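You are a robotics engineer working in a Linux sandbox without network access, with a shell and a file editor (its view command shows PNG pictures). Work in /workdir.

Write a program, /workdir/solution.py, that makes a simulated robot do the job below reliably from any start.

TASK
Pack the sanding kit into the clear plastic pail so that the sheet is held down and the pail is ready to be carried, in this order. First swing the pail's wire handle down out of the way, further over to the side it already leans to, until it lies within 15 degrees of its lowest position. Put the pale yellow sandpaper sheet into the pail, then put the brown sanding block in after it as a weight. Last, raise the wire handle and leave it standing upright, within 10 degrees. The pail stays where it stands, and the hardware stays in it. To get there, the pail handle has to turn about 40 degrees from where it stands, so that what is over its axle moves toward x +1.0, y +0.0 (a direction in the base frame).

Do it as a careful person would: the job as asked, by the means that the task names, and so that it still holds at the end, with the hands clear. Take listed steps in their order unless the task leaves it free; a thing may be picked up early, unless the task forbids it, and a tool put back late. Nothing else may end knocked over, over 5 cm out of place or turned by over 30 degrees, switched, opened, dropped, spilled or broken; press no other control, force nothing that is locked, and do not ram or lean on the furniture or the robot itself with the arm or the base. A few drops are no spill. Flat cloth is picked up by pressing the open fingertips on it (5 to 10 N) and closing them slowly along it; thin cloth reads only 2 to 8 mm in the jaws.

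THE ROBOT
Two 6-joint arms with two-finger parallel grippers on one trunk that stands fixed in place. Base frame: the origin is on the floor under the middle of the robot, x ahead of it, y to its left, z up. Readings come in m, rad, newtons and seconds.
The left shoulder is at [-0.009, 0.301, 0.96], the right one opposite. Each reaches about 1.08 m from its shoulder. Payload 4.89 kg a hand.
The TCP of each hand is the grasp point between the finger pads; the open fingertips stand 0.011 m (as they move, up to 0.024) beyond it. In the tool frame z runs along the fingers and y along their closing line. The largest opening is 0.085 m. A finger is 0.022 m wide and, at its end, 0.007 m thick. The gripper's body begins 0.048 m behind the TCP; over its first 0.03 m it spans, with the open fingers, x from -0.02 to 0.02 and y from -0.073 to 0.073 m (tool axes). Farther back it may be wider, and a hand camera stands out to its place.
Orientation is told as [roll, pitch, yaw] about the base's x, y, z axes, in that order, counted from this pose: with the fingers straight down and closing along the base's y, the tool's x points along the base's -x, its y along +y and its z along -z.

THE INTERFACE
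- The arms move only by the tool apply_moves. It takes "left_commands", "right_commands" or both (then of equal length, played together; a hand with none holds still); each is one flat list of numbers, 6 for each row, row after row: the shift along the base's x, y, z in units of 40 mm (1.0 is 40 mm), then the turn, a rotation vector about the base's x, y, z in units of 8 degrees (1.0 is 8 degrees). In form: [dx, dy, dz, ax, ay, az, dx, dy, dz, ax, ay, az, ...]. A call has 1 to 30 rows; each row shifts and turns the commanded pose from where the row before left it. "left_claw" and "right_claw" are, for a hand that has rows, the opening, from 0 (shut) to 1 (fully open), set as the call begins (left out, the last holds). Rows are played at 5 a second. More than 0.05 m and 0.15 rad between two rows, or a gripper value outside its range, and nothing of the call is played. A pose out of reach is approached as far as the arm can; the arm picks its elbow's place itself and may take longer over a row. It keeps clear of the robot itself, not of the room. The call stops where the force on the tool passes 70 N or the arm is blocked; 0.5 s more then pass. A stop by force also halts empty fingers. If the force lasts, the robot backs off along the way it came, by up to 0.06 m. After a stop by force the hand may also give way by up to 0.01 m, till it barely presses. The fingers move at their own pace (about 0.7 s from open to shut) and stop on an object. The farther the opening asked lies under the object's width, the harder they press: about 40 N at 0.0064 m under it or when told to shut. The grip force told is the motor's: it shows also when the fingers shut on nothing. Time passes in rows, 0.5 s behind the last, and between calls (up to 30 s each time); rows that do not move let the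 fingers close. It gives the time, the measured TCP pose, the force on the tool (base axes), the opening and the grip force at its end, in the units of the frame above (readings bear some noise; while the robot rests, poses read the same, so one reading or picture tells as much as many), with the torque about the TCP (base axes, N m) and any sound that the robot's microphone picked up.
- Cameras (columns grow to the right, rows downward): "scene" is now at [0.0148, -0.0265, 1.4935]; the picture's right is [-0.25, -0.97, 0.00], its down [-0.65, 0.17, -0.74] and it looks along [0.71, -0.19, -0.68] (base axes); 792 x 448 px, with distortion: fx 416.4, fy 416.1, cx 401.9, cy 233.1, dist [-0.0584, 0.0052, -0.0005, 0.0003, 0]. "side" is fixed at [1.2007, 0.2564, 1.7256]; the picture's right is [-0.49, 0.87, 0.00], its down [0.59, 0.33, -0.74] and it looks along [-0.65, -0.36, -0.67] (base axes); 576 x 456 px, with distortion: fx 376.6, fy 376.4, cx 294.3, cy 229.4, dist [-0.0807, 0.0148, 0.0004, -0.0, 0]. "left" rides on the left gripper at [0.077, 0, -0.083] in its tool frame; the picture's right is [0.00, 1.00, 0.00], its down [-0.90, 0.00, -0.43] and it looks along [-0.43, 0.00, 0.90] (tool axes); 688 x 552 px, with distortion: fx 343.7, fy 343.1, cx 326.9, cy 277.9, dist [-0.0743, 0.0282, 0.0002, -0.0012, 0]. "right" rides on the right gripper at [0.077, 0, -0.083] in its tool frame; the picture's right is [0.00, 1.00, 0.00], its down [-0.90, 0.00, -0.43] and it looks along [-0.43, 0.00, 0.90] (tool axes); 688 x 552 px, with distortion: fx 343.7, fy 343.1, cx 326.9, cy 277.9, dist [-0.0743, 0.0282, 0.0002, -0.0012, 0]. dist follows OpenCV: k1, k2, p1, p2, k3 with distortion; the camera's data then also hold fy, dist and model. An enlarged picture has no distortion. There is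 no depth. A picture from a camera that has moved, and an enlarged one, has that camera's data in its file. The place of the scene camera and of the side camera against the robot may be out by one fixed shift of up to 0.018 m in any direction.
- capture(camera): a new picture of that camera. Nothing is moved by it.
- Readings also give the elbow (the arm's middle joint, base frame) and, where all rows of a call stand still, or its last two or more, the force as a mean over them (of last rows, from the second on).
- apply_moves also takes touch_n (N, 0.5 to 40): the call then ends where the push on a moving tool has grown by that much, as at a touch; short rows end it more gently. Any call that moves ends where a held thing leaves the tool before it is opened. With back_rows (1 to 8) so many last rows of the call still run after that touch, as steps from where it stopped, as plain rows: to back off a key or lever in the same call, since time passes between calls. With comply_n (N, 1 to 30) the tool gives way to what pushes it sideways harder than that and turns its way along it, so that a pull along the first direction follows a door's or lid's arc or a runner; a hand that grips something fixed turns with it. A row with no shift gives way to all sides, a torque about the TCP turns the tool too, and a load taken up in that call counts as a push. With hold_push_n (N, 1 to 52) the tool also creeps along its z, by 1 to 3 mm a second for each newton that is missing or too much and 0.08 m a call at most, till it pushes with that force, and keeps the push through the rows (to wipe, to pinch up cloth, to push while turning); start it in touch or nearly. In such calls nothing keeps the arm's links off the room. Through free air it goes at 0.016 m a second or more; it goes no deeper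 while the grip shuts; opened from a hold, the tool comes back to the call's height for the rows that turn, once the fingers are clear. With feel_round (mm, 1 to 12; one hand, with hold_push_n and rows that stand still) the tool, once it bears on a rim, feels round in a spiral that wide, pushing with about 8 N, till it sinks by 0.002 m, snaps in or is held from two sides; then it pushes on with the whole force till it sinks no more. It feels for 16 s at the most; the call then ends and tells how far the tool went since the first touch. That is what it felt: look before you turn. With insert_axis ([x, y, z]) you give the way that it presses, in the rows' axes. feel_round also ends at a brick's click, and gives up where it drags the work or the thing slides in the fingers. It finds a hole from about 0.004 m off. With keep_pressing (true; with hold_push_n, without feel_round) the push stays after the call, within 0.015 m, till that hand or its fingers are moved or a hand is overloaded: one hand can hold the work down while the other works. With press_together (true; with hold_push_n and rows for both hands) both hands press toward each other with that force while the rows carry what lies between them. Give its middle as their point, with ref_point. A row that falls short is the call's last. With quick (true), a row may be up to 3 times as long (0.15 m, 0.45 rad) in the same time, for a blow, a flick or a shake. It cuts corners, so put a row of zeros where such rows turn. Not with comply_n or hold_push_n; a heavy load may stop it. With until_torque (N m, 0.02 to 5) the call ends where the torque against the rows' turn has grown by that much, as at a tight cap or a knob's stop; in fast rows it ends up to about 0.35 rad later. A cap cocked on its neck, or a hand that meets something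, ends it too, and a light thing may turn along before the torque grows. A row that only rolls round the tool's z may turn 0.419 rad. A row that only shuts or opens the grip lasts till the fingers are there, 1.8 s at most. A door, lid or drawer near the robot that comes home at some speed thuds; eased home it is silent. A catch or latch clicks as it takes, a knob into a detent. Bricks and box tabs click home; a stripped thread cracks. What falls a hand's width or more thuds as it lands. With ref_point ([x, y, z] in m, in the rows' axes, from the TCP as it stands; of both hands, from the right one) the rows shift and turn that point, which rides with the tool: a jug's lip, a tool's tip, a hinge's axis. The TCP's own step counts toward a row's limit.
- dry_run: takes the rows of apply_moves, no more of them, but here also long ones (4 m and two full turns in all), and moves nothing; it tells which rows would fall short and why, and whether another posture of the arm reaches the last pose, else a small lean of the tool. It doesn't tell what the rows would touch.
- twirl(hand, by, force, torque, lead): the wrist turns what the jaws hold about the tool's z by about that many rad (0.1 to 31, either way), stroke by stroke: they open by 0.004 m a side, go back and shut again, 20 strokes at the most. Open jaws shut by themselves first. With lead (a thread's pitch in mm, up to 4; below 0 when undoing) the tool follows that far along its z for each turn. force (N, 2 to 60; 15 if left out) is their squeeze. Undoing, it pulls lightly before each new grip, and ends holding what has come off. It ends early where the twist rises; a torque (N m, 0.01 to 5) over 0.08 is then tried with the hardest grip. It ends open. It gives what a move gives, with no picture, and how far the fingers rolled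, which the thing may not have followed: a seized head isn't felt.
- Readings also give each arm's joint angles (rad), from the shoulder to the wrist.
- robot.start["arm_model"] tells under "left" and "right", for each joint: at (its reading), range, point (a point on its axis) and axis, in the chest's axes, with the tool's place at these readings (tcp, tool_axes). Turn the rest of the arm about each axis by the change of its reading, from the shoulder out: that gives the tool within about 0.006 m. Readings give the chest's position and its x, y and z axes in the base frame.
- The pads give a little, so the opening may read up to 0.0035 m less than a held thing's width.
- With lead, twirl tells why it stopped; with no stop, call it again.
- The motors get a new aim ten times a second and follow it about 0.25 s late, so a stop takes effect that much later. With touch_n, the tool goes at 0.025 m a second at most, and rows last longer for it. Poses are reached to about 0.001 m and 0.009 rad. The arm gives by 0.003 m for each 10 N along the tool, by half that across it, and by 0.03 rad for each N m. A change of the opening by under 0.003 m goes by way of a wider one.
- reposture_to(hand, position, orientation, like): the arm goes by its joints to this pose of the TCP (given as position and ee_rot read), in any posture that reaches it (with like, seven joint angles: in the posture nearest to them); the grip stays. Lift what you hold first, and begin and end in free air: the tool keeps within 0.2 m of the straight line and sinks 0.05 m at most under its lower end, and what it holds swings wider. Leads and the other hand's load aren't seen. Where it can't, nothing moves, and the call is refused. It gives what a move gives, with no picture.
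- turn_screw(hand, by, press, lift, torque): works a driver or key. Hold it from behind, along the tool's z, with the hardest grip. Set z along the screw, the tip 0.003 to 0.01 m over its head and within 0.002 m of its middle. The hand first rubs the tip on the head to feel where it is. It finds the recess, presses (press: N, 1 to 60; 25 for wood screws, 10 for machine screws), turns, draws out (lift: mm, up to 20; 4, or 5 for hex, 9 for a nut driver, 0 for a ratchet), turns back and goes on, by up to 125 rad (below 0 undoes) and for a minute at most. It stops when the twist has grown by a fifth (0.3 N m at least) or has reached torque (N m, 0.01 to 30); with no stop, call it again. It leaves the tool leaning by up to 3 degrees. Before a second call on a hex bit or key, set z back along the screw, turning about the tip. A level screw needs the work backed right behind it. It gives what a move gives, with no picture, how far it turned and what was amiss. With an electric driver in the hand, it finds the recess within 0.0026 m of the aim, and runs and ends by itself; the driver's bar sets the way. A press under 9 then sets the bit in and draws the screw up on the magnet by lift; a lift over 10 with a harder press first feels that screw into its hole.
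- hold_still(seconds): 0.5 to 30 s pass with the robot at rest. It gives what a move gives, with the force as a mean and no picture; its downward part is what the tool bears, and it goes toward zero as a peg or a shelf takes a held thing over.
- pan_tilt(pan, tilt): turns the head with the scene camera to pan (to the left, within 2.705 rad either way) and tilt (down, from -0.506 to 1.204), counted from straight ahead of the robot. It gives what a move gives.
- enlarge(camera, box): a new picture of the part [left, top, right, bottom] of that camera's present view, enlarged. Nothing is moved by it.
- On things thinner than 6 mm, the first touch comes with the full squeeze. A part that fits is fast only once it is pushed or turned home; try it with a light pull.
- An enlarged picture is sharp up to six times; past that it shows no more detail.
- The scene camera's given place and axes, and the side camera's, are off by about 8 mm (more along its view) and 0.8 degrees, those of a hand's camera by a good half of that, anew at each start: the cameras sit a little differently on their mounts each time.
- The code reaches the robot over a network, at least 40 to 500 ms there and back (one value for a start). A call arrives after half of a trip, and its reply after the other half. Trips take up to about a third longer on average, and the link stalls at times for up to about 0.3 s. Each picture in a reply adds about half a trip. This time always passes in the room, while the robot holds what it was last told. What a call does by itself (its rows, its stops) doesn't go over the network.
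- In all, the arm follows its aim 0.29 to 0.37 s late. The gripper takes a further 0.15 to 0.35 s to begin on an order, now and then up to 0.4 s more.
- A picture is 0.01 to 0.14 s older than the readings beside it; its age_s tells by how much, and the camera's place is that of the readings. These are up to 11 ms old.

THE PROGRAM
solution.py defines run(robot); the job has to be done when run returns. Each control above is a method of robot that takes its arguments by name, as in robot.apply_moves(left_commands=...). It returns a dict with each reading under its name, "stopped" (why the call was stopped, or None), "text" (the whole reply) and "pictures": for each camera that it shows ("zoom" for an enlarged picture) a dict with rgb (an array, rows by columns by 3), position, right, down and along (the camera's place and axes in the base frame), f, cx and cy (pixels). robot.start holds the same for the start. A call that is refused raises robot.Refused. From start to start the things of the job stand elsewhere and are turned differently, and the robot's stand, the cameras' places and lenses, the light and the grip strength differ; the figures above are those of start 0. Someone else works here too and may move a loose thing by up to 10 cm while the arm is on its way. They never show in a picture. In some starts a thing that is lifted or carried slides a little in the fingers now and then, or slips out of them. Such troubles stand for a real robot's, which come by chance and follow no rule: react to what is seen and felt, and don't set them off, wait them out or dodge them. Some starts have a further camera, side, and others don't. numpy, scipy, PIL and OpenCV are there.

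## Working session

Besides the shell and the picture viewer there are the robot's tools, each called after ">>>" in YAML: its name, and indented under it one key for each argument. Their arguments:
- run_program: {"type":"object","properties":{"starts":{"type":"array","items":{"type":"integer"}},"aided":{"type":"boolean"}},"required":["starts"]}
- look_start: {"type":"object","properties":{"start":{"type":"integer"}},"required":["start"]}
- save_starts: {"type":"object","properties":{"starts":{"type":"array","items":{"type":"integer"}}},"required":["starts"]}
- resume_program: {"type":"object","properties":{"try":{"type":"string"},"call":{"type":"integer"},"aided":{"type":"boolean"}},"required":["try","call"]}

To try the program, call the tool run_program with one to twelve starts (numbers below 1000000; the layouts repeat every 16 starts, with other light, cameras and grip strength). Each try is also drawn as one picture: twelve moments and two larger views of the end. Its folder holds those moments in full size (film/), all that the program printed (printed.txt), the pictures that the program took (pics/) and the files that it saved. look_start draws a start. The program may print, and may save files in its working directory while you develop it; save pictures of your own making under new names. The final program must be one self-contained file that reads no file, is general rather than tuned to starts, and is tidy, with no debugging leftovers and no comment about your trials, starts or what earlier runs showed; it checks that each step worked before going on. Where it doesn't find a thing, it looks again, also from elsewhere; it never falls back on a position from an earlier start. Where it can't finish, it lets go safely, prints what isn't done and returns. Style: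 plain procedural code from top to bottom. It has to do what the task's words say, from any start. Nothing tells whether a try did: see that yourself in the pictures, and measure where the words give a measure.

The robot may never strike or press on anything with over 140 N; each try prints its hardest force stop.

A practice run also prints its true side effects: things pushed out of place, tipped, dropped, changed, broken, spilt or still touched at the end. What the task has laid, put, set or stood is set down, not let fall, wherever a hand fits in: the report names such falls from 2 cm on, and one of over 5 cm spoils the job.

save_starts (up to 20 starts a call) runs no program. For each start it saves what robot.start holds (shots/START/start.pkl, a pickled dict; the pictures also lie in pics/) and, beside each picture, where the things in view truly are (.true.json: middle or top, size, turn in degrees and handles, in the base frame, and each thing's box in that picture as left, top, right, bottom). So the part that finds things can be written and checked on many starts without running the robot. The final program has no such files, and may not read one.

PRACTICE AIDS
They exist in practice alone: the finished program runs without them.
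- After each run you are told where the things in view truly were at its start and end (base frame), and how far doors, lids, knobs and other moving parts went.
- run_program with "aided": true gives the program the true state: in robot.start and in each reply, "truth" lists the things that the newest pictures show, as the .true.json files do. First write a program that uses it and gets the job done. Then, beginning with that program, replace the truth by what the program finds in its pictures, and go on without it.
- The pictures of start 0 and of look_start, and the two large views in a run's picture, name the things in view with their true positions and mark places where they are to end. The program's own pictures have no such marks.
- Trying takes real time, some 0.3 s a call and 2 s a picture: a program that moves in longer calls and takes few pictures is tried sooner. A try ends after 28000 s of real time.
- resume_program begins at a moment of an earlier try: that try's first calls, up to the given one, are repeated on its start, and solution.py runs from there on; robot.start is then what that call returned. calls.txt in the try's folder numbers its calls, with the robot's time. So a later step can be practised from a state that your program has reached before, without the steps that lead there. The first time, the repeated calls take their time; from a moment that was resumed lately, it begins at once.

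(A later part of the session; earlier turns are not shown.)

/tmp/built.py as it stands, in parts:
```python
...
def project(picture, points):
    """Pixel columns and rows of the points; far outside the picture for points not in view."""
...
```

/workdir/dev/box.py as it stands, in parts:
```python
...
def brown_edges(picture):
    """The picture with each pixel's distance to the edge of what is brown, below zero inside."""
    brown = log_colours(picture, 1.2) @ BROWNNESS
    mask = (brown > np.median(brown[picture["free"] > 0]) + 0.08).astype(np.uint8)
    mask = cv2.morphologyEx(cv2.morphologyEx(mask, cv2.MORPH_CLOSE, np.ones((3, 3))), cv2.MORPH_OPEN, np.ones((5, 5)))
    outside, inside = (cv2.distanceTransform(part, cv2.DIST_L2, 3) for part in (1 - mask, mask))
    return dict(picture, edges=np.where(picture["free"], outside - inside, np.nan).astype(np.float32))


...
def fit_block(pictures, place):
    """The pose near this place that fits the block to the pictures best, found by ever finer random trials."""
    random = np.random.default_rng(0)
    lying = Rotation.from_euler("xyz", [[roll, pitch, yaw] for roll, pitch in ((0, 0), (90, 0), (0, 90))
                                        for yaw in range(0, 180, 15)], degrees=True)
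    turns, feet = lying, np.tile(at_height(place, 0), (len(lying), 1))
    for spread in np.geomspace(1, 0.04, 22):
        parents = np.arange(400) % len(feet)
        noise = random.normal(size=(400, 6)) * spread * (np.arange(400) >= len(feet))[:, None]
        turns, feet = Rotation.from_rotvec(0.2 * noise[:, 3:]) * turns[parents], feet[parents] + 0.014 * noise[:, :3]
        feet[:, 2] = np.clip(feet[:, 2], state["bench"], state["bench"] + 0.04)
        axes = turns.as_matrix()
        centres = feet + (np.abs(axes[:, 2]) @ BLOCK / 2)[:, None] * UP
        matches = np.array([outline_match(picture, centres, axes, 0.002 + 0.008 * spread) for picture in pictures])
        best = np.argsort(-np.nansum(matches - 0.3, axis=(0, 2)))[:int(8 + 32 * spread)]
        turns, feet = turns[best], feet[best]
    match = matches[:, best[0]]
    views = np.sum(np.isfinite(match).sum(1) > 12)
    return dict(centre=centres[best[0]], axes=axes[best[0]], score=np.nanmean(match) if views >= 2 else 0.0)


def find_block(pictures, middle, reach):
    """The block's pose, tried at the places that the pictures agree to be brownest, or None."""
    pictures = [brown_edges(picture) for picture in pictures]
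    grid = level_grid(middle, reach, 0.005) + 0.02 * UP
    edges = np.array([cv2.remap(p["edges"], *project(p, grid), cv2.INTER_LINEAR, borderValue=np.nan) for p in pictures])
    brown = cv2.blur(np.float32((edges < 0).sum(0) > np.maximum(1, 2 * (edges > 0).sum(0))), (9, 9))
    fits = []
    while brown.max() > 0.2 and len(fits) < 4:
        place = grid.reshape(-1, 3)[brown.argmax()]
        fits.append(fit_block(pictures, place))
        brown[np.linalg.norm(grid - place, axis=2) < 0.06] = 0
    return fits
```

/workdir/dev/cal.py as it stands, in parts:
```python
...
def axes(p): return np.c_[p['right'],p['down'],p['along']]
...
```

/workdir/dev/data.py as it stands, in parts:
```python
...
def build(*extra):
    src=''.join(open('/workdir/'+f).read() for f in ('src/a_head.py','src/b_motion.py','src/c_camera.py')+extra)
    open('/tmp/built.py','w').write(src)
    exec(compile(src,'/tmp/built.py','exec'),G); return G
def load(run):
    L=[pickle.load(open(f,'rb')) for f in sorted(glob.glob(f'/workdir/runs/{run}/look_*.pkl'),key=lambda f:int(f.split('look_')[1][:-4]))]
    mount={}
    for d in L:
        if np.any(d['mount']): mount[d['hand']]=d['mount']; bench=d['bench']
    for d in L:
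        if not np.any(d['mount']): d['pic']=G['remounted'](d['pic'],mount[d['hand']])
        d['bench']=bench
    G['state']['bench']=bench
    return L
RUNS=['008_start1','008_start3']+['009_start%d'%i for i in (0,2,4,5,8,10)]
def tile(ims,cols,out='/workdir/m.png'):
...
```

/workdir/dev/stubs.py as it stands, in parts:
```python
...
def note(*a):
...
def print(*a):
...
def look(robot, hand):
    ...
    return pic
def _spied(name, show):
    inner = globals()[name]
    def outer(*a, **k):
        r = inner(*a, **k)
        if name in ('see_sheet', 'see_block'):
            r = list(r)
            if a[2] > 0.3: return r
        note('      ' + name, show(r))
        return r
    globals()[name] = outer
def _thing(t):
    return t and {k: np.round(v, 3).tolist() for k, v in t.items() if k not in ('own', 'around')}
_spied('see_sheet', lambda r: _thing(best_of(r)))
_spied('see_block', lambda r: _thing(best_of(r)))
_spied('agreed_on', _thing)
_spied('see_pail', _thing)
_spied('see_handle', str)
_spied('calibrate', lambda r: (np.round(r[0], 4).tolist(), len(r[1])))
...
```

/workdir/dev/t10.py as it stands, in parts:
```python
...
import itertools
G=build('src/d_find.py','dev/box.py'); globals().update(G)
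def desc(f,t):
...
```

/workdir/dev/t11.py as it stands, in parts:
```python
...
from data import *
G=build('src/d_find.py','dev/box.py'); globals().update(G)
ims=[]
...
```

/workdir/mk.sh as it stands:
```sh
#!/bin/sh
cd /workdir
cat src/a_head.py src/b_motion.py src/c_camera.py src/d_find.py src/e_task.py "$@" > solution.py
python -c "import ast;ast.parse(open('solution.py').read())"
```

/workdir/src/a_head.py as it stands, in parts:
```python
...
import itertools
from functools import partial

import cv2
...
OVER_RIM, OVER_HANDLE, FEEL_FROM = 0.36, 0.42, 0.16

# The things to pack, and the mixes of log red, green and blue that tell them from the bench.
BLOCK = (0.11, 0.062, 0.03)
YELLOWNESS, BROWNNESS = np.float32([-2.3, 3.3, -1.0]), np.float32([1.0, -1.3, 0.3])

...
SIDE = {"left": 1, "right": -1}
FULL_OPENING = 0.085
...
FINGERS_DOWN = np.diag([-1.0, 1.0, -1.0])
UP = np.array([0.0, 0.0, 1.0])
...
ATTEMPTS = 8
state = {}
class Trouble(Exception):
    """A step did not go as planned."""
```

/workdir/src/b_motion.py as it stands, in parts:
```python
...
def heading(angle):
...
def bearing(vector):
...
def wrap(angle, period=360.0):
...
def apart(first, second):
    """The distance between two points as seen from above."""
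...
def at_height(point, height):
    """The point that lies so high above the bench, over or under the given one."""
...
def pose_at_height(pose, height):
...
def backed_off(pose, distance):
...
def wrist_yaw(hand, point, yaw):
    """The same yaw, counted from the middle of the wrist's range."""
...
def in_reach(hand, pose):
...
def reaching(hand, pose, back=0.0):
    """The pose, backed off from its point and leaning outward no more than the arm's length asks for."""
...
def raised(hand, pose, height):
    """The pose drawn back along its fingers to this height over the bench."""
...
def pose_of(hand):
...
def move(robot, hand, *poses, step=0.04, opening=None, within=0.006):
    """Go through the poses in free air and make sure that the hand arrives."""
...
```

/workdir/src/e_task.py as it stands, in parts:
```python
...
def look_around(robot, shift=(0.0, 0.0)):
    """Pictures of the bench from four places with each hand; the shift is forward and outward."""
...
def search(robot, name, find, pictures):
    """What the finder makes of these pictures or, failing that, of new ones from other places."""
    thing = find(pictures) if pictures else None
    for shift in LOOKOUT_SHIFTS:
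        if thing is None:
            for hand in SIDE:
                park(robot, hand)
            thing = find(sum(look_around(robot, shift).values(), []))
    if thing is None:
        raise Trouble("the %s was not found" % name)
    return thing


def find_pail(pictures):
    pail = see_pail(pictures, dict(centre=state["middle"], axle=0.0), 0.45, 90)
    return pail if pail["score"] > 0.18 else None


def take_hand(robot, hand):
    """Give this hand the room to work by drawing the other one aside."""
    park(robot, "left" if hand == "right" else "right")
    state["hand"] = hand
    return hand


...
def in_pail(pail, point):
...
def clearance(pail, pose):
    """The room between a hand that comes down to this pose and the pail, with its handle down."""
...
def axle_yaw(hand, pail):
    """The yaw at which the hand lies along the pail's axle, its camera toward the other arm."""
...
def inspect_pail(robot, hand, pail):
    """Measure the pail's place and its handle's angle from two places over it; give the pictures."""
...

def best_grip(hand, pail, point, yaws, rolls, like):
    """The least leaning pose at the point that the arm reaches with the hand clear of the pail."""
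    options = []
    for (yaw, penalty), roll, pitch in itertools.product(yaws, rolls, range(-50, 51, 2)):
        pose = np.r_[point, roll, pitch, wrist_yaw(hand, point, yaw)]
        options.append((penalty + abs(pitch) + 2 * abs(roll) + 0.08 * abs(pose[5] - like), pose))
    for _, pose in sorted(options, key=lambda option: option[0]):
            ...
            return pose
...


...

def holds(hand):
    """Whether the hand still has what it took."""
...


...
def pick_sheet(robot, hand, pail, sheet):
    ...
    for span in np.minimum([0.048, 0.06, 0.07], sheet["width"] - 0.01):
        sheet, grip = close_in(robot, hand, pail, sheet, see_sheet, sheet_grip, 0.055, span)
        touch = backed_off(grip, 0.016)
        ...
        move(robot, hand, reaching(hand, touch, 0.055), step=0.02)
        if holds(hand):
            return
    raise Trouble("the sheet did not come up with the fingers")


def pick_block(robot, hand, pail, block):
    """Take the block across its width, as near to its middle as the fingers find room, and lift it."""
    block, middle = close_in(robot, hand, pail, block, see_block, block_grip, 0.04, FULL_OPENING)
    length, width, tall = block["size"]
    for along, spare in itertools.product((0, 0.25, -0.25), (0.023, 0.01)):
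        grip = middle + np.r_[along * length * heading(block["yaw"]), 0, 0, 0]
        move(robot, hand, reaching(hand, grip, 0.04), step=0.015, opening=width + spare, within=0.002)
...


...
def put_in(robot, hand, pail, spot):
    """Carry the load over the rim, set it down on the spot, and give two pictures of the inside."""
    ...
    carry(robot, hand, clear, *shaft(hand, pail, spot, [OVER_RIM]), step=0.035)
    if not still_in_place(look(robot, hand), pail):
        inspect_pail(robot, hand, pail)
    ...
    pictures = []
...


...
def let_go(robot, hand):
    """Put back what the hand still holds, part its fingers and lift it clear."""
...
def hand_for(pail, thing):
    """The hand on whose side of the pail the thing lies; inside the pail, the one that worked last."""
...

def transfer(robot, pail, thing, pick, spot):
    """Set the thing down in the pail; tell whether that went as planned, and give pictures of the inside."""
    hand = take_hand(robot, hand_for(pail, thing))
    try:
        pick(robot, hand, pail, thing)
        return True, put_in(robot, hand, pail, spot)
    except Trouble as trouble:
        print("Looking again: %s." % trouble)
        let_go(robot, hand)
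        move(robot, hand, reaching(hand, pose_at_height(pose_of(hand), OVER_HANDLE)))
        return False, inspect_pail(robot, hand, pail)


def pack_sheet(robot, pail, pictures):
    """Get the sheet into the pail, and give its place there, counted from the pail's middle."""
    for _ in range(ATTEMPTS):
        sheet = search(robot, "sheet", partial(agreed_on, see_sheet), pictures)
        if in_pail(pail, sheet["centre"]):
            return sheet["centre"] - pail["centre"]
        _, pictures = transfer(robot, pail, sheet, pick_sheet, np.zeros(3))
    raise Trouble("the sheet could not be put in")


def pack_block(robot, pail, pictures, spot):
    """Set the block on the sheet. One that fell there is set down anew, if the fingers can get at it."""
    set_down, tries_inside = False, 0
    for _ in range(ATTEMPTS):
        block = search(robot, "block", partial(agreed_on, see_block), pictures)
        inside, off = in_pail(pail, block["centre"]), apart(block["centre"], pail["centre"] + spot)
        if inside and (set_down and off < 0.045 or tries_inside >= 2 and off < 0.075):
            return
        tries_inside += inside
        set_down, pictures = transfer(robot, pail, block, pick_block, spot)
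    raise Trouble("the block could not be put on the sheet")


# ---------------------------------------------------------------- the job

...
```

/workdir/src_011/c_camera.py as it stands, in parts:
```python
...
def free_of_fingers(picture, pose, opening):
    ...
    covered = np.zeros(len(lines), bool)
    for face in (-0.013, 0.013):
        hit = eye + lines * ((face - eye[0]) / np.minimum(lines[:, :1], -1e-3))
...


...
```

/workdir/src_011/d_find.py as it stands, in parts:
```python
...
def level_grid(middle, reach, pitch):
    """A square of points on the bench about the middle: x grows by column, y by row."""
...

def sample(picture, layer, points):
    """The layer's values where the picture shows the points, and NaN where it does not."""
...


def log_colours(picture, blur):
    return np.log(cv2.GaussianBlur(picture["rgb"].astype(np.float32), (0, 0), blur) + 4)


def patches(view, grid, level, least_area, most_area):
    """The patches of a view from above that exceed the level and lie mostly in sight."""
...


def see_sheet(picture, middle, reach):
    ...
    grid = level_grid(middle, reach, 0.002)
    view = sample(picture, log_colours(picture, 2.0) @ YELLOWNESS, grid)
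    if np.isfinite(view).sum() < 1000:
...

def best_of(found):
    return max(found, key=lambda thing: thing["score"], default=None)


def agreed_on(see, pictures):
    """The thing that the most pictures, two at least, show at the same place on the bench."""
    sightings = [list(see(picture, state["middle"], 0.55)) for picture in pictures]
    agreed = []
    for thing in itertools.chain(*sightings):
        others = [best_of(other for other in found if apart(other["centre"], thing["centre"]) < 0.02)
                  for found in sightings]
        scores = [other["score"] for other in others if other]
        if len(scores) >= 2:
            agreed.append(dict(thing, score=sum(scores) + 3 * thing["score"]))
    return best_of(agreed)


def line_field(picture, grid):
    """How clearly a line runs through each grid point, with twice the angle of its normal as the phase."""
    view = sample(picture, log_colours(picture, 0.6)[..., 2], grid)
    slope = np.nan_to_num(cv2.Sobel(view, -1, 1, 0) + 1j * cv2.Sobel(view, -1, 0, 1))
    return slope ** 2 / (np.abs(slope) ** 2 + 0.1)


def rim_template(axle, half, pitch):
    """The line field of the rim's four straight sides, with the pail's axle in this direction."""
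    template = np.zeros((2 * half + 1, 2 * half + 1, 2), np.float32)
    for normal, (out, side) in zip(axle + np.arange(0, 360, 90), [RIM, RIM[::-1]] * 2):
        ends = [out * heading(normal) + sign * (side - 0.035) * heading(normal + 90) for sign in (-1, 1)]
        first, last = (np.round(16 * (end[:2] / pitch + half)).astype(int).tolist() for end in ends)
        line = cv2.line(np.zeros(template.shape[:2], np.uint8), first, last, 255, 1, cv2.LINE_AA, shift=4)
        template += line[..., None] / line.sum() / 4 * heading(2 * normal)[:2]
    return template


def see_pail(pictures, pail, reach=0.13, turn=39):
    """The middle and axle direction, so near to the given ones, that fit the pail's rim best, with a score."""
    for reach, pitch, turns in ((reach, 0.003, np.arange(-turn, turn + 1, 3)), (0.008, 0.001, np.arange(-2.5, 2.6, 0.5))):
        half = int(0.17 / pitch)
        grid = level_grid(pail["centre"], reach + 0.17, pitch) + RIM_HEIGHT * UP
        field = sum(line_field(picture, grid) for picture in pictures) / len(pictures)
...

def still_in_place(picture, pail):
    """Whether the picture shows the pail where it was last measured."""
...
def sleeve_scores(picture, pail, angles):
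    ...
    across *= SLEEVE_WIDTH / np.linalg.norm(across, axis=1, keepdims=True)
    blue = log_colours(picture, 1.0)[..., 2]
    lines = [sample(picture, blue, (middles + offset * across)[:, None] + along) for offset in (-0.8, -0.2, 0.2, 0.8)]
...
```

View /workdir/m.png

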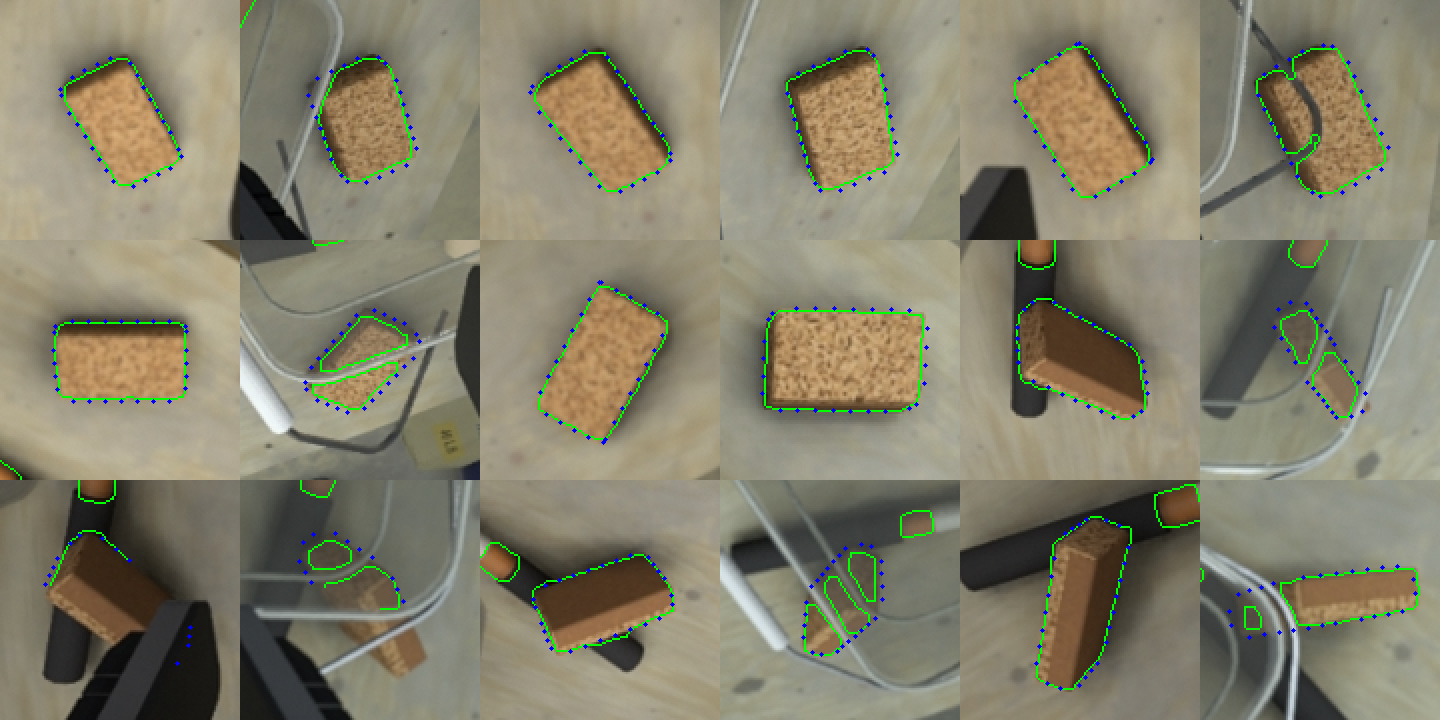

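```bash
cd /workdir; sed -i 's/for face in (-0.013, 0.013):/for face in np.linspace(-0.013, 0.013, 7):/' src/c_camera.py
python - <<'E'
def sub(f,a,b):
    s=open(f).read(); assert s.count(a)==1,(f,a,s.count(a)); open(f,'w').write(s.replace(a,b))
f='dev/box.py'
sub(f,'+ 0.08).astype','+ 0.065).astype')
sub(f,'outside - inside, np.nan','outside - inside - 0.5, np.nan')
sub(f,'''    match = matches[:, best[0]]
    views = np.sum(np.isfinite(match).sum(1) > 12)
    return dict(centre=centres[best[0]], axes=axes[best[0]], score=np.nanmean(match) if views >= 2 else 0.0)
''','''    views = sorted((np.nanmean(match) for match in matches[:, best[0]] if np.isfinite(match).sum() > 12), reverse=True)
    score = np.mean(views[:max(2, len(views) // 2)]) if len(views) >= 2 else 0.0
    return dict(centre=centres[best[0]], axes=axes[best[0]], score=score)
''')
sub(f,'< 0.06] = 0','< 0.07] = 0')
sub('dev/data.py',"        d['bench']=bench\n","        d['bench']=bench\n        d['pic']['free']=G['free_of_fingers'](d['pic'],d['pose'],d['opening'])\n")
E
python dev/t10.py 012_start0 012_start1 012_start2 012_start3 012_start4 012_start5 012_start8 012_start9 011_start7 011_start1{1,2,3,4} 2>&1 | sed 's/np.float64//g'
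```

```text
2_start0 survey 0 5.5s d[1 1 0] f2 tilt 0 y   0 s0.78 | others [((0.78), 0), ((0.4), 196), ((0.36), 189)]
2_start0 inspect_p 22 1.0s d[-71 -82  79] f0 tilt23 y -16 s0.63 | others [((0.63), 107), (0.0, 37)]
2_start0 look_arou 24 4.4s d[0 0 0] f2 tilt 2 y   0 s0.79 | others [((0.79), 0), ((0.36), 91), ((0.35), 97)]
2_start0 put_in<pu 35 1.1s d[1 0 0] f2 tilt 9 y   1 s0.88 | others [((0.87), 0), ((0.58), 154), ((0.57), 154)]
2_start1 survey 0 3.9s d[-1 -2  1] f2 tilt 0 y   0 s0.83 | others [((0.83), 2), ((0.37), 186), ((0.33), 194)]
2_start1 inspect_p 22 0.9s d[ 1 -2  5] f2 tilt19 y  -0 s0.85 | others [((0.85), 2), ((0.62), 143), ((0.58), 83)]
2_start1 look_arou 24 4.2s d[ 1 -2  3] f2 tilt16 y   0 s0.85 | others [((0.85), 1), ((0.45), 157), ((0.33), 123)]
2_start1 inspect_p 32 1.2s d[ 1 -2  5] f2 tilt14 y  -0 s0.83 | others [((0.83), 2), ((0.65), 142), ((0.54), 87)]
2_start2 survey 0 5.3s d[0 1 2] f2 tilt 0 y  -0 s0.71 | others [((0.7), 0), ((0.35), 198), ((0.35), 183)]
2_start2 inspect_p 22 1.0s d[-14 -63  50] f0 tilt29 y -32 s0.67 | others [((0.62), 166), ((0.51), 119)]
2_start2 look_arou 24 4.3s d[0 3 4] f2 tilt 4 y  -0 s0.79 | others [((0.79), 2), ((0.41), 120), ((0.37), 135)]
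2_start2 put_in<pu 35 1.2s d[-1  3  0] f2 tilt10 y   1 s0.93 | others [((0.78), 1), ((0.58), 159), ((0.53), 135)]
2_start3 survey 0 4.4s d[0 0 1] f2 tilt 2 y  -0 s0.77 | others [((0.76), 0), ((0.33), 268), ((0.32), 267)]
2_start3 inspect_p 22 0.4s d[-194  -17   20] f0 tilt29 y  77 s0.62 | others [((0.62), 194)]
2_start3 look_arou 24 3.2s d[-2  1  0] f1 tilt21 y  -0 s0.64 | others [((0.48), 200), ((0.38), 138), ((0.35), 609)]
2_start3 inspect_p 40 0.5s d[-193  -16   15] f0 tilt29 y  84 s0.62 | others [((0.49), 151)]
2_start4 survey 0 5.6s d[ 0 -1  1] f2 tilt 2 y  -1 s0.83 | others [((0.81), 0), ((0.42), 231), ((0.35), 202)]
2_start4 inspect_p 22 1.0s d[ 0 -2  3] f2 tilt14 y   1 s0.86 | others [((0.85), 0), ((0.62), 164), ((0.44), 148)]
2_start4 put_in<pu 28 0.8s d[ 3 -2  1] f2 tilt 9 y  -0 s0.87 | others [((0.85), 2), ((0.57), 165), ((0.53), 139)]
2_start5 survey 0 5.3s d[0 0 1] f2 tilt 2 y  -0 s0.83 | others [((0.82), 0), ((0.39), 227), ((0.34), 213)]
2_start5 inspect_p 22 1.0s d[-193  -64   49] f0 tilt28 y -41 s0.60 | others [((0.51), 145), (0.0, 13)]
2_start5 look_arou 24 4.5s d[1 0 2] f2 tilt 3 y   0 s0.73 | others [((0.72), 0), ((0.42), 207), ((0.34), 126)]
2_start5 inspect_p 33 1.0s d[-40 -10  49] f0 tilt33 y -73 s0.61 | others [((0.6), 202), ((0.49), 147)]
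2_start8 survey 0 5.2s d[ 0 -2  1] f2 tilt 0 y   1 s0.76 | others [((0.75), 1), ((0.39), 242), ((0.32), 259)]
2_start8 inspect_p 22 0.6s d[ 547 -808  953] f0 tilt30 y -63 s0.61 | others [((0.48), 1026)]
2_start8 look_arou 24 3.2s d[ 562 -793  937] f1 tilt17 y -12 s0.41 | others [((0.4), 956), (0.0, 1702)]
2_start9 survey 0 4.9s d[0 0 0] f2 tilt 0 y  -0 s0.76 | others [((0.74), 0), ((0.37), 126), ((0.36), 124)]
2_start9 inspect_p 22 0.9s d[-31 -54  48] f0 tilt24 y   3 s0.68 | others [((0.68), 1), ((0.63), 90)]
2_start9 inspect_p 25 0.9s d[0 2 6] f2 tilt22 y  -1 s0.66 | others [((0.66), 61), ((0.6), 101)]
2_start9 inspect_p 28 1.0s d[-29 -56  53] f0 tilt25 y  -2 s0.68 | others [((0.68), 2), ((0.66), 91)]
1_start7 survey 0 5.6s d[-1  0  1] f2 tilt 2 y  -1 s0.83 | others [((0.82), 1), ((0.39), 236), ((0.34), 217)]
1_start7 look_arou 20 3.7s d[-1  0  1] f2 tilt 2 y  -0 s0.83 | others [((0.83), 1), ((0.37), 243), ((0.35), 215)]
1_start7 look_arou 33 3.5s d[-1  0  1] f2 tilt 3 y   0 s0.84 | others [((0.83), 1), ((0.39), 178), ((0.37), 195)]
1_start7 put_in<pa 43 0.0s None | others []
1_start11 survey 0 4.8s d[1 1 0] f2 tilt 1 y  -0 s0.75 | others [((0.75), 0), ((0.38), 176), ((0.33), 160)]
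1_start11 put_in<pa 23 0.9s d[1 1 1] f2 tilt 8 y   0 s0.94 | others [((0.93), 1), ((0.57), 153), ((0.56), 119)]
1_start12 survey 0 4.3s d[ 0 -2  1] f2 tilt 0 y   0 s0.72 | others [((0.72), 1), ((0.38), 220), ((0.33), 209)]
1_start12 put_in<pa 23 0.9s d[2 0 1] f2 tilt10 y  -0 s0.91 | others [((0.91), 1), ((0.57), 152), ((0.55), 124)]
1_start13 survey 0 5.5s d[1 1 1] f2 tilt 0 y   1 s0.69 | others [((0.69), 1), ((0.41), 159), ((0.38), 149)]
1_start13 put_in<pa 26 1.3s d[ 3  2 -1] f2 tilt 8 y   0 s0.90 | others [((0.57), 151), ((0.57), 151), ((0.55), 1)]
1_start14 survey 0 5.5s d[ 0 -1  0] f2 tilt 0 y  -0 s0.76 | others [((0.76), 0), ((0.38), 199), ((0.36), 216)]
1_start14 put_in<pa 23 1.3s d[ 1  1 -2] f2 tilt14 y  -0 s0.90 | others [((0.9), 1), ((0.58), 153), ((0.55), 125)]
```

```bash
cd /workdir; cp -r src src_012; python - <<'E'
def sub(f,a,b):
    s=open(f).read(); assert s.count(a)==1,(f,a,s.count(a)); open(f,'w').write(s.replace(a,b))
def cut(f,a,b,new):
    s=open(f).read(); i=s.index(a); j=s.index(b,i); open(f,'w').write(s[:i]+new+s[j:])
a='src/a_head.py'; b='src/b_motion.py'; d='src/d_find.py'; e='src/e_task.py'
sub(a,'from functools import partial\n','')
sub(a,'''# The things to pack, and the mixes of log red, green and blue that tell them from the bench.
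BLOCK = (0.11, 0.062, 0.03)
''','''# The block's size, points on its edges in half sizes, and the mixes of log red, green and blue
# that tell the sheet and the block from the bench.
BLOCK = np.array([0.11, 0.062, 0.03])
BLOCK_EDGES = np.array([np.roll([along, first, second], axis) for axis, count in enumerate((7, 4, 2))
                        for first in (-1, 1) for second in (-1, 1) for along in np.linspace(-1, 1, count + 2)[1:-1]])
''')
cut(d,'def patches(','def line_field','''def best_of(found):
    return max(found, key=lambda thing: thing["score"], default=None)


def patches(view, grid, level):
    """The patches of a view from above that exceed the level, lie mostly in sight and could be the sheet."""
    pitch = grid[0, 1, 0] - grid[0, 0, 0]
    mask = cv2.morphologyEx((view > level).astype(np.uint8), cv2.MORPH_OPEN, np.ones((5, 5)))
    _, labels, stats, _ = cv2.connectedComponentsWithStats(mask)
    for label, area in enumerate(stats[:, cv2.CC_STAT_AREA] * pitch ** 2):
        if label == 0 or not 0.0035 < area < 0.02:
            continue
        inside = labels == label
        away = cv2.distanceTransform((~inside).astype(np.uint8), cv2.DIST_L2, 3) * pitch
        around = view[(away > 0.005) & (away < 0.015)]
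        if np.isfinite(around).mean() < 0.5 or inside[[0, -1]].any() or inside[:, [0, -1]].any():
            continue
        centre, sides, yaw = cv2.minAreaRect(grid[inside][:, :2].astype(np.float32))
        yield dict(centre=at_height(centre, 0), yaw=yaw + 90 * (sides[0] < sides[1]), length=max(sides),
                   width=min(sides), fill=area / np.prod(sides), own=view[inside], around=around[np.isfinite(around)])


def see_sheet(picture, middle, reach):
    """The even, pale yellow patches of about the sheet's size, flat or creased, each with a score."""
    grid = level_grid(middle, reach, 0.002)
    view = sample(picture, log_colours(picture, 2.0) @ YELLOWNESS, grid)
    if np.isfinite(view).sum() < 1000:
        return
    for level in np.nanmedian(view) + np.arange(0.0, 0.11, 0.006):
        for patch in patches(view, grid, level):
            tint = np.median(patch["own"])
            contrast = tint - np.percentile(patch["around"], 75)
            cut_at_edge = abs(level - (tint + np.median(patch["around"])) / 2) < 0.008
            sized = 0.095 < patch["length"] < 0.22 and patch["width"] < 0.14
            if cut_at_edge and sized and contrast > 0.025 and patch["own"].std() < 0.025 and patch["fill"] > 0.6:
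                yield dict(patch, score=patch["fill"] * min(contrast / 0.04, 1))


def find_sheet(pictures, middle, reach):
    """The sheet that the most pictures, two at least, show at the same place, or None."""
    sightings = [list(see_sheet(picture, middle, reach)) for picture in pictures]
    agreed = []
    for sheet in itertools.chain(*sightings):
        others = [best_of(other for other in found if apart(other["centre"], sheet["centre"]) < 0.02)
                  for found in sightings]
        scores = [other["score"] for other in others if other]
        if len(scores) >= 2:
            agreed.append(dict(sheet, score=sum(scores) + 3 * sheet["score"]))
    return best_of(agreed)


def shows_sheet(picture, sheet):
    return any(apart(seen["centre"], sheet["centre"]) < 0.04 for seen in see_sheet(picture, sheet["centre"], 0.24))


def brown_edges(picture):
    """Each pixel's distance from the edge of what is brown, below zero inside it."""
    brown = log_colours(picture, 1.2) @ BROWNNESS
    mask = (brown > np.median(brown[picture["free"] > 0]) + 0.065).astype(np.uint8)
    mask = cv2.morphologyEx(cv2.morphologyEx(mask, cv2.MORPH_CLOSE, np.ones((3, 3))), cv2.MORPH_OPEN, np.ones((5, 5)))
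    outside, inside = (cv2.distanceTransform(part, cv2.DIST_L2, 3) for part in (1 - mask, mask))
    return layer_of(picture, outside - inside - 0.5)


def outline_match(picture, edges, centres, axes, slack):
    """For each pose of the block, how well the points of its outline lie on the edges; NaN for other points."""
    eyes = np.einsum("ni,nij->nj", picture["position"] - centres, axes)
    facing = (np.abs(BLOCK_EDGES) == 1) & (BLOCK_EDGES * eyes[:, None] > BLOCK / 2)
    pixels = sample(picture, edges, centres[:, None] + (BLOCK_EDGES * BLOCK / 2) @ axes.transpose(0, 2, 1))
    misses = pixels * np.linalg.norm(eyes, axis=1, keepdims=True) / picture["f"]
    return np.where(facing.sum(2) == 1, 1 / (1 + (misses / slack) ** 2), np.nan)


def fit_block(views, place, roll, pitch):
    """The block's pose near this place and this way up that fits the views best, by ever finer random trials."""
    random, trials = np.random.default_rng(0), np.arange(200)
    turns = Rotation.from_euler("xyz", [[roll, pitch, yaw] for yaw in range(0, 180, 10)], degrees=True)
    feet = np.tile(at_height(place, 0), (len(turns), 1))
    for spread in np.geomspace(1, 0.04, 20):
        parents, noise = trials % len(feet), random.normal(size=(len(trials), 6)) * spread
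        noise[:len(feet)] = 0
        turns, feet = Rotation.from_rotvec(0.2 * noise[:, 3:]) * turns[parents], feet[parents] + 0.014 * noise[:, :3]
        feet[:, 2] = np.clip(feet[:, 2], state["bench"], state["bench"] + 0.04)
        axes = turns.as_matrix()
        centres = feet + (np.abs(axes[:, 2]) @ BLOCK / 2)[:, None] * UP
        matches = np.array([outline_match(*view, centres, axes, 0.002 + 0.008 * spread) for view in views])
        best = np.argsort(-np.nansum(matches - 0.3, axis=(0, 2)))[:int(5 + 20 * spread)]
        turns, feet = turns[best], feet[best]
    scores = sorted(np.nanmean(match) for match in matches[:, best[0]] if np.isfinite(match).sum() > 12)
    score = np.mean(scores[-max(2, len(scores) // 2):]) - 0.6 / len(scores) if len(scores) >= 2 else 0.0
    return dict(centre=centres[best[0]], axes=axes[best[0]], score=score)


def find_block(pictures, middle, reach):
    """The block's pose, tried each way up at the places that the pictures agree to be brown, or None."""
    views = [(picture, brown_edges(picture)) for picture in pictures]
    grid = level_grid(middle, reach, 0.005) + 0.02 * UP
    edges = np.array([sample(*view, grid) for view in views])
    brown = cv2.blur(np.float32((edges < 0).sum(0) > np.maximum(1, 2 * (edges > 0).sum(0))), (9, 9))
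    fits = []
    while brown.max() > 0.2 and len(fits) < 12:
        place = grid.reshape(-1, 3)[brown.argmax()]
        fits += [fit_block(views, place, roll, pitch) for roll, pitch in ((0, 0), (90, 0), (0, 90))]
        brown[np.linalg.norm(grid - place, axis=2) < 0.07] = 0
    return best_of(fit for fit in fits if fit["score"] > 0.43)


def shows_block(picture, block):
    match = outline_match(picture, brown_edges(picture), block["centre"][None], block["axes"][None], 0.006)
    return np.nansum(match) > 0.6 * np.isfinite(match).sum()


''')
cut(d,'def sample(','def log_colours','''def layer_of(picture, values):
    """A value for each pixel, with NaN where the gripper covers the picture."""
    return np.where(picture["free"], values, np.nan).astype(np.float32)


def sample(picture, layer, points):
    """The layer's values where the picture shows the points, and NaN where it does not."""
    return cv2.remap(layer, *project(picture, points), cv2.INTER_LINEAR, borderValue=np.nan)


''')
sub(d,'sample(picture, log_colours(picture, 2.0) @ YELLOWNESS, grid)','sample(picture, layer_of(picture, log_colours(picture, 2.0) @ YELLOWNESS), grid)')
sub(d,'sample(picture, log_colours(picture, 0.6)[..., 2], grid)','sample(picture, layer_of(picture, log_colours(picture, 0.6)[..., 2]), grid)')
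sub(d,'blue = log_colours(picture, 1.0)[..., 2]','blue = layer_of(picture, log_colours(picture, 1.0)[..., 2])')
sub(d,'def still_in_place(picture, pail):','''def find_pail(pictures, middle, reach):
    pail = see_pail(pictures, dict(centre=middle, axle=0.0), reach, 90)
    return pail if pail["score"] > 0.18 else None


def shows_pail(picture, pail):''')
sub(e,'still_in_place','shows_pail')
cut(e,'def find_pail','def take_hand','')
sub(e,'find(pictures) if pictures else None','find(pictures, state["middle"], 0.5)')
sub(e,'find(sum(look_around(robot, shift).values(), []))','find(sum(look_around(robot, shift).values(), []), state["middle"], 0.5)')
cut(e,'def best_grip','def holds','''def best_grip(hand, pail, point, aims, rolls):
    """The pose at the point, nearest to one of the aims, that the arm reaches with the hand clear of the pail."""
    options = []
    for (*angles, penalty), roll, pitch in itertools.product(aims, rolls, range(-50, 51, 2)):
        pose = np.r_[point, angles[0] + roll, angles[1] + pitch, wrist_yaw(hand, point, angles[2])]
        options.append((penalty + abs(pitch) + 2 * abs(roll) + 0.08 * abs(pose[5] - axle_yaw(hand, pail)), pose))
    for _, pose in sorted(options, key=lambda option: option[0]):
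        reached = in_reach(hand, pose) and in_reach(hand, backed_off(pose, 0.016) + np.r_[0.015 * UP, 0, 0, 0])
        if reached and min(clearance(pail, backed_off(pose, back)) for back in np.arange(0, 0.3, 0.04)) > 0.006:
            return pose
    raise Trouble("the %s hand has no room to grip" % hand)


def sheet_grip(hand, pail, sheet):
    """A pose on the sheet's middle, best with the fingers closing across its width."""
    aims = [(0, 0, sheet["yaw"] + 90 * quarter, 15 * (quarter % 2)) for quarter in range(4)]
    return best_grip(hand, pail, sheet["centre"], aims, [0])


def block_sides(block):
    """Which of the block's axes lies along the hand, between its fingers and upright."""
    return ((2, 1, 0), (0, 2, 1), (0, 1, 2))[np.abs(block["axes"][2]).argmax()]


def block_grip(hand, pail, block):
    """A pose just under the block's uppermost face, best square to it."""
    _, across, upright = block_sides(block)
    down = -np.sign(block["axes"][2, upright]) * block["axes"][:, upright]
    tools = [np.c_[np.cross(closing, down), closing, down] for closing in np.outer((-1, 1), block["axes"][:, across])]
    aims = [(*Rotation.from_matrix(tool @ FINGERS_DOWN).as_euler("xyz", degrees=True), 0) for tool in tools]
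    return best_grip(hand, pail, block["centre"] - (BLOCK[upright] / 2 - 0.007) * down, aims, range(-30, 31, 5))


def close_in(robot, hand, pail, thing, find, shows, grip_for, near, opening):
    """Measure the thing from three sides and come down to it, till a close look finds it where the hand aims."""
    for _ in range(4):
        pictures, yaw = [], bearing(thing["centre"] - state["shoulder"][hand])
        for roll, pitch in ((-18 * SIDE[hand], 8), (0, -14), (18 * SIDE[hand], 8))[::-1]:
            move(robot, hand, raised(hand, np.r_[thing["centre"], roll, pitch, yaw], OVER_RIM), opening=FULL_OPENING)
            pictures.append(look(robot, hand))
        seen = find(pictures, thing["centre"], 0.24)
        if seen:
            thing, grip = seen, grip_for(hand, pail, seen)
            move(robot, hand, raised(hand, grip, OVER_RIM), reaching(hand, grip, near), opening=opening)
            if shows(look(robot, hand), thing):
                return thing, grip
            move(robot, hand, raised(hand, grip, OVER_RIM))
    raise Trouble("a closer look does not show the thing")


''')
sub(e,'close_in(robot, hand, pail, sheet, see_sheet, sheet_grip, 0.055, span)','close_in(robot, hand, pail, sheet, find_sheet, shows_sheet, sheet_grip, 0.055, span)')
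sub(e,'''        if holds(hand):
            return
    raise Trouble("the sheet did''','''        if holds(hand):
            return
        move(robot, hand, raised(hand, touch, OVER_RIM))
    raise Trouble("the sheet did''')
sub(e,'''close_in(robot, hand, pail, block, see_block, block_grip, 0.04, FULL_OPENING)
    length, width, tall = block["size"]
''','''close_in(robot, hand, pail, block, find_block, shows_block, block_grip, 0.04, FULL_OPENING)
    length, width, tall = BLOCK[list(block_sides(block))]
''')
sub(e,'along * length * heading(block["yaw"])','along * length * block["axes"][:, block_sides(block)[0]]')
cut(e,'def transfer','# ---------------------------------------------------------------- the job','''def transfer(robot, pail, thing, pick, spot):
    """Try to set the thing down on the spot in the pail, and give pictures that show the inside."""
    hand = take_hand(robot, hand_for(pail, thing))
    try:
        pick(robot, hand, pail, thing)
        return put_in(robot, hand, pail, spot)
    except Trouble as trouble:
        print("Looking again: %s." % trouble)
        let_go(robot, hand)
        move(robot, hand, reaching(hand, pose_at_height(pose_of(hand), OVER_HANDLE)))
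        return inspect_pail(robot, hand, pail)


def pack_sheet(robot, pail, pictures):
    """Get the sheet into the pail, and give its place there, counted from the pail's middle."""
    for _ in range(ATTEMPTS):
        sheet = search(robot, "sheet", find_sheet, pictures)
        if in_pail(pail, sheet["centre"]):
            return sheet["centre"] - pail["centre"]
        pictures = transfer(robot, pail, sheet, pick_sheet, np.zeros(3))
    raise Trouble("the sheet could not be put in")


def pack_block(robot, pail, pictures, spot):
    """Get the block onto the sheet's middle or, where the fingers cannot get at it in the pail, onto its edge."""
    tries_inside = 0
    for _ in range(ATTEMPTS):
        block = search(robot, "block", find_block, pictures)
        inside, off = in_pail(pail, block["centre"]), apart(block["centre"], pail["centre"] + spot)
        if inside and off < (0.04 if tries_inside < 2 else 0.075):
            return
        tries_inside += inside
        pictures = transfer(robot, pail, block, pick_block, spot)
    raise Trouble("the block could not be put on the sheet")


''')
sub(e,'((-18 * SIDE[hand], 8), (0, -14), (18 * SIDE[hand], 8))[::-1]','((18 * SIDE[hand], 8), (0, -14), (-18 * SIDE[hand], 8))')
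s='dev/stubs.py'
cut(s,'def _spied','_spied(\'see_pail\'','''def _spied(name, show):
    inner = globals()[name]
    def outer(*a, **k):
        r = inner(*a, **k)
        note('      ' + name, show(r))
        return r
    globals()[name] = outer
def _thing(t):
    if t and 'axes' in t:
        A = t['axes']; k = np.abs(A[2]).argmax()
        t = dict(centre=t['centre'], face=k, tilt=np.round(np.degrees(np.arccos(min(1, abs(A[2, k]))))), yaw=np.round(bearing(A[:, 0])), score=t['score'])
    return t and {k: np.round(v, 3).tolist() for k, v in t.items() if k not in ('own', 'around')}
_spied('find_sheet', _thing)
_spied('find_block', _thing)
_spied('shows_sheet', str)
_spied('shows_block', str)
''')
E
cat > dev/t10.py <<'E'
import sys,time; sys.path.insert(0,'dev')
from data import *
G=build('src/d_find.py'); globals().update(G)
ALL=[]
_fb=G['fit_block']
def fb(*a):
    r=_fb(*a); ALL.append(r); return r
G['fit_block']=fb
def desc(f,t):
    A=f['axes']; k=np.abs(A[2]).argmax()
    return 'd%s f%d tilt%2.0f y%4.0f s%.2f'%(((f['centre']-t['centre'])*1000).round().astype(int),k,np.degrees(np.arccos(abs(A[2,k]))),wrap(bearing(A[:,0])-t['yaw'],180),f['score'])
for run in sys.argv[1:]:
    L=load(run); groups=[]
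    for n,d in enumerate(L):
        tag='survey' if 'survey' in d['tag'] or n<2 else d['tag']
        if groups and groups[-1][0]==tag: groups[-1][1].append(n)
        else: groups.append([tag,[n]])
    done=0
    for tag,ns in groups:
        if not(tag=='survey' or tag.startswith('look_around') or tag.startswith('put_in') or tag=='inspect_pail<transfer'): continue
        if tag.startswith('put_in'): ns=ns[-2:]
        ns=ns[:10] if tag=='survey' else ns[:8]
        t=[v for k,v in L[ns[-1]]['truth'].items() if k.startswith('sanding')][0]
        if tag.startswith('put_in') and t['centre'][1]>0: continue
        if done>=3: break
        done+=1; ALL.clear()
        t0=time.time(); f=find_block([L[n]['pic'] for n in ns],np.array([.68,0,.9]),.5)
        wrong=max([x['score'] for x in ALL if apart(x['centre'],t['centre'])>.04],default=0)
        print(run[2:],tag[:9],ns[0],'%.1fs'%(time.time()-t0),desc(f,t) if f else None,'| wrong %.2f'%wrong)
E
python dev/t10.py 012_start{0,1,2,3,4,5,8,9} 011_start1{1,3} 2>&1
```

```text
2_start0 survey 0 7.9s d[0 0 0] f2 tilt 0 y   1 s0.73 | wrong 0.33
2_start0 inspect_p 22 1.0s None | wrong 0.27
2_start0 look_arou 24 4.1s d[1 0 0] f2 tilt 1 y   0 s0.69 | wrong 0.35
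2_start1 survey 0 5.1s d[-1 -2  2] f2 tilt 2 y   0 s0.77 | wrong 0.31
2_start1 inspect_p 22 1.1s d[ 1 -2  5] f2 tilt20 y  -0 s0.55 | wrong 0.32
2_start1 look_arou 24 5.0s d[ 1 -2  3] f2 tilt15 y   0 s0.77 | wrong 0.34
2_start2 survey 0 6.8s d[0 1 2] f2 tilt 0 y   0 s0.66 | wrong 0.35
2_start2 inspect_p 22 0.8s None | wrong 0.35
2_start2 look_arou 24 4.3s d[0 3 4] f2 tilt 4 y  -0 s0.74 | wrong 0.33
2_start3 survey 0 6.0s d[0 0 1] f2 tilt 1 y  -0 s0.69 | wrong 0.37
2_start3 inspect_p 22 0.6s None | wrong 0.31
2_start3 look_arou 24 4.3s d[-2  1  0] f1 tilt21 y  -0 s0.55 | wrong 0.33
2_start4 survey 0 8.3s d[ 0 -1  1] f2 tilt 2 y  -0 s0.77 | wrong 0.36
2_start4 inspect_p 22 2.1s d[ 0 -1  2] f2 tilt14 y   1 s0.56 | wrong 0.32
2_start4 put_in<pu 28 2.0s d[ 3 -1 -1] f2 tilt10 y   0 s0.57 | wrong 0.27
2_start5 survey 0 6.2s d[1 0 1] f2 tilt 3 y  -0 s0.77 | wrong 0.32
2_start5 inspect_p 22 1.1s None | wrong 0.30
2_start5 look_arou 24 5.4s d[0 0 2] f2 tilt 3 y   0 s0.65 | wrong 0.32
2_start8 survey 0 5.3s d[ 0 -2  2] f2 tilt 0 y   1 s0.69 | wrong 0.33
2_start8 inspect_p 22 0.6s None | wrong 0.31
2_start8 look_arou 24 2.2s None | wrong 0.34
2_start9 survey 0 5.9s d[0 0 1] f2 tilt 1 y   0 s0.68 | wrong 0.33
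2_start9 inspect_p 22 1.0s None | wrong 0.38
2_start9 inspect_p 25 0.9s None | wrong 0.35
1_start11 survey 0 5.8s d[1 1 0] f2 tilt 0 y  -0 s0.69 | wrong 0.34
1_start11 put_in<pa 23 1.2s d[0 2 0] f2 tilt10 y   0 s0.62 | wrong 0.27
1_start13 survey 0 5.2s d[1 1 1] f2 tilt 0 y   1 s0.61 | wrong 0.33
1_start13 put_in<pa 26 1.1s d[ 1  3 -2] f2 tilt 9 y   1 s0.60 | wrong 0.27
```

```bash
cd /workdir; ./mk.sh dev/stubs.py dev/drop.py; du -sh runs; df -h . | tail -1
```

```text
2.7G	runs
/dev/vda        252G  4.1G   78G   6% /
```

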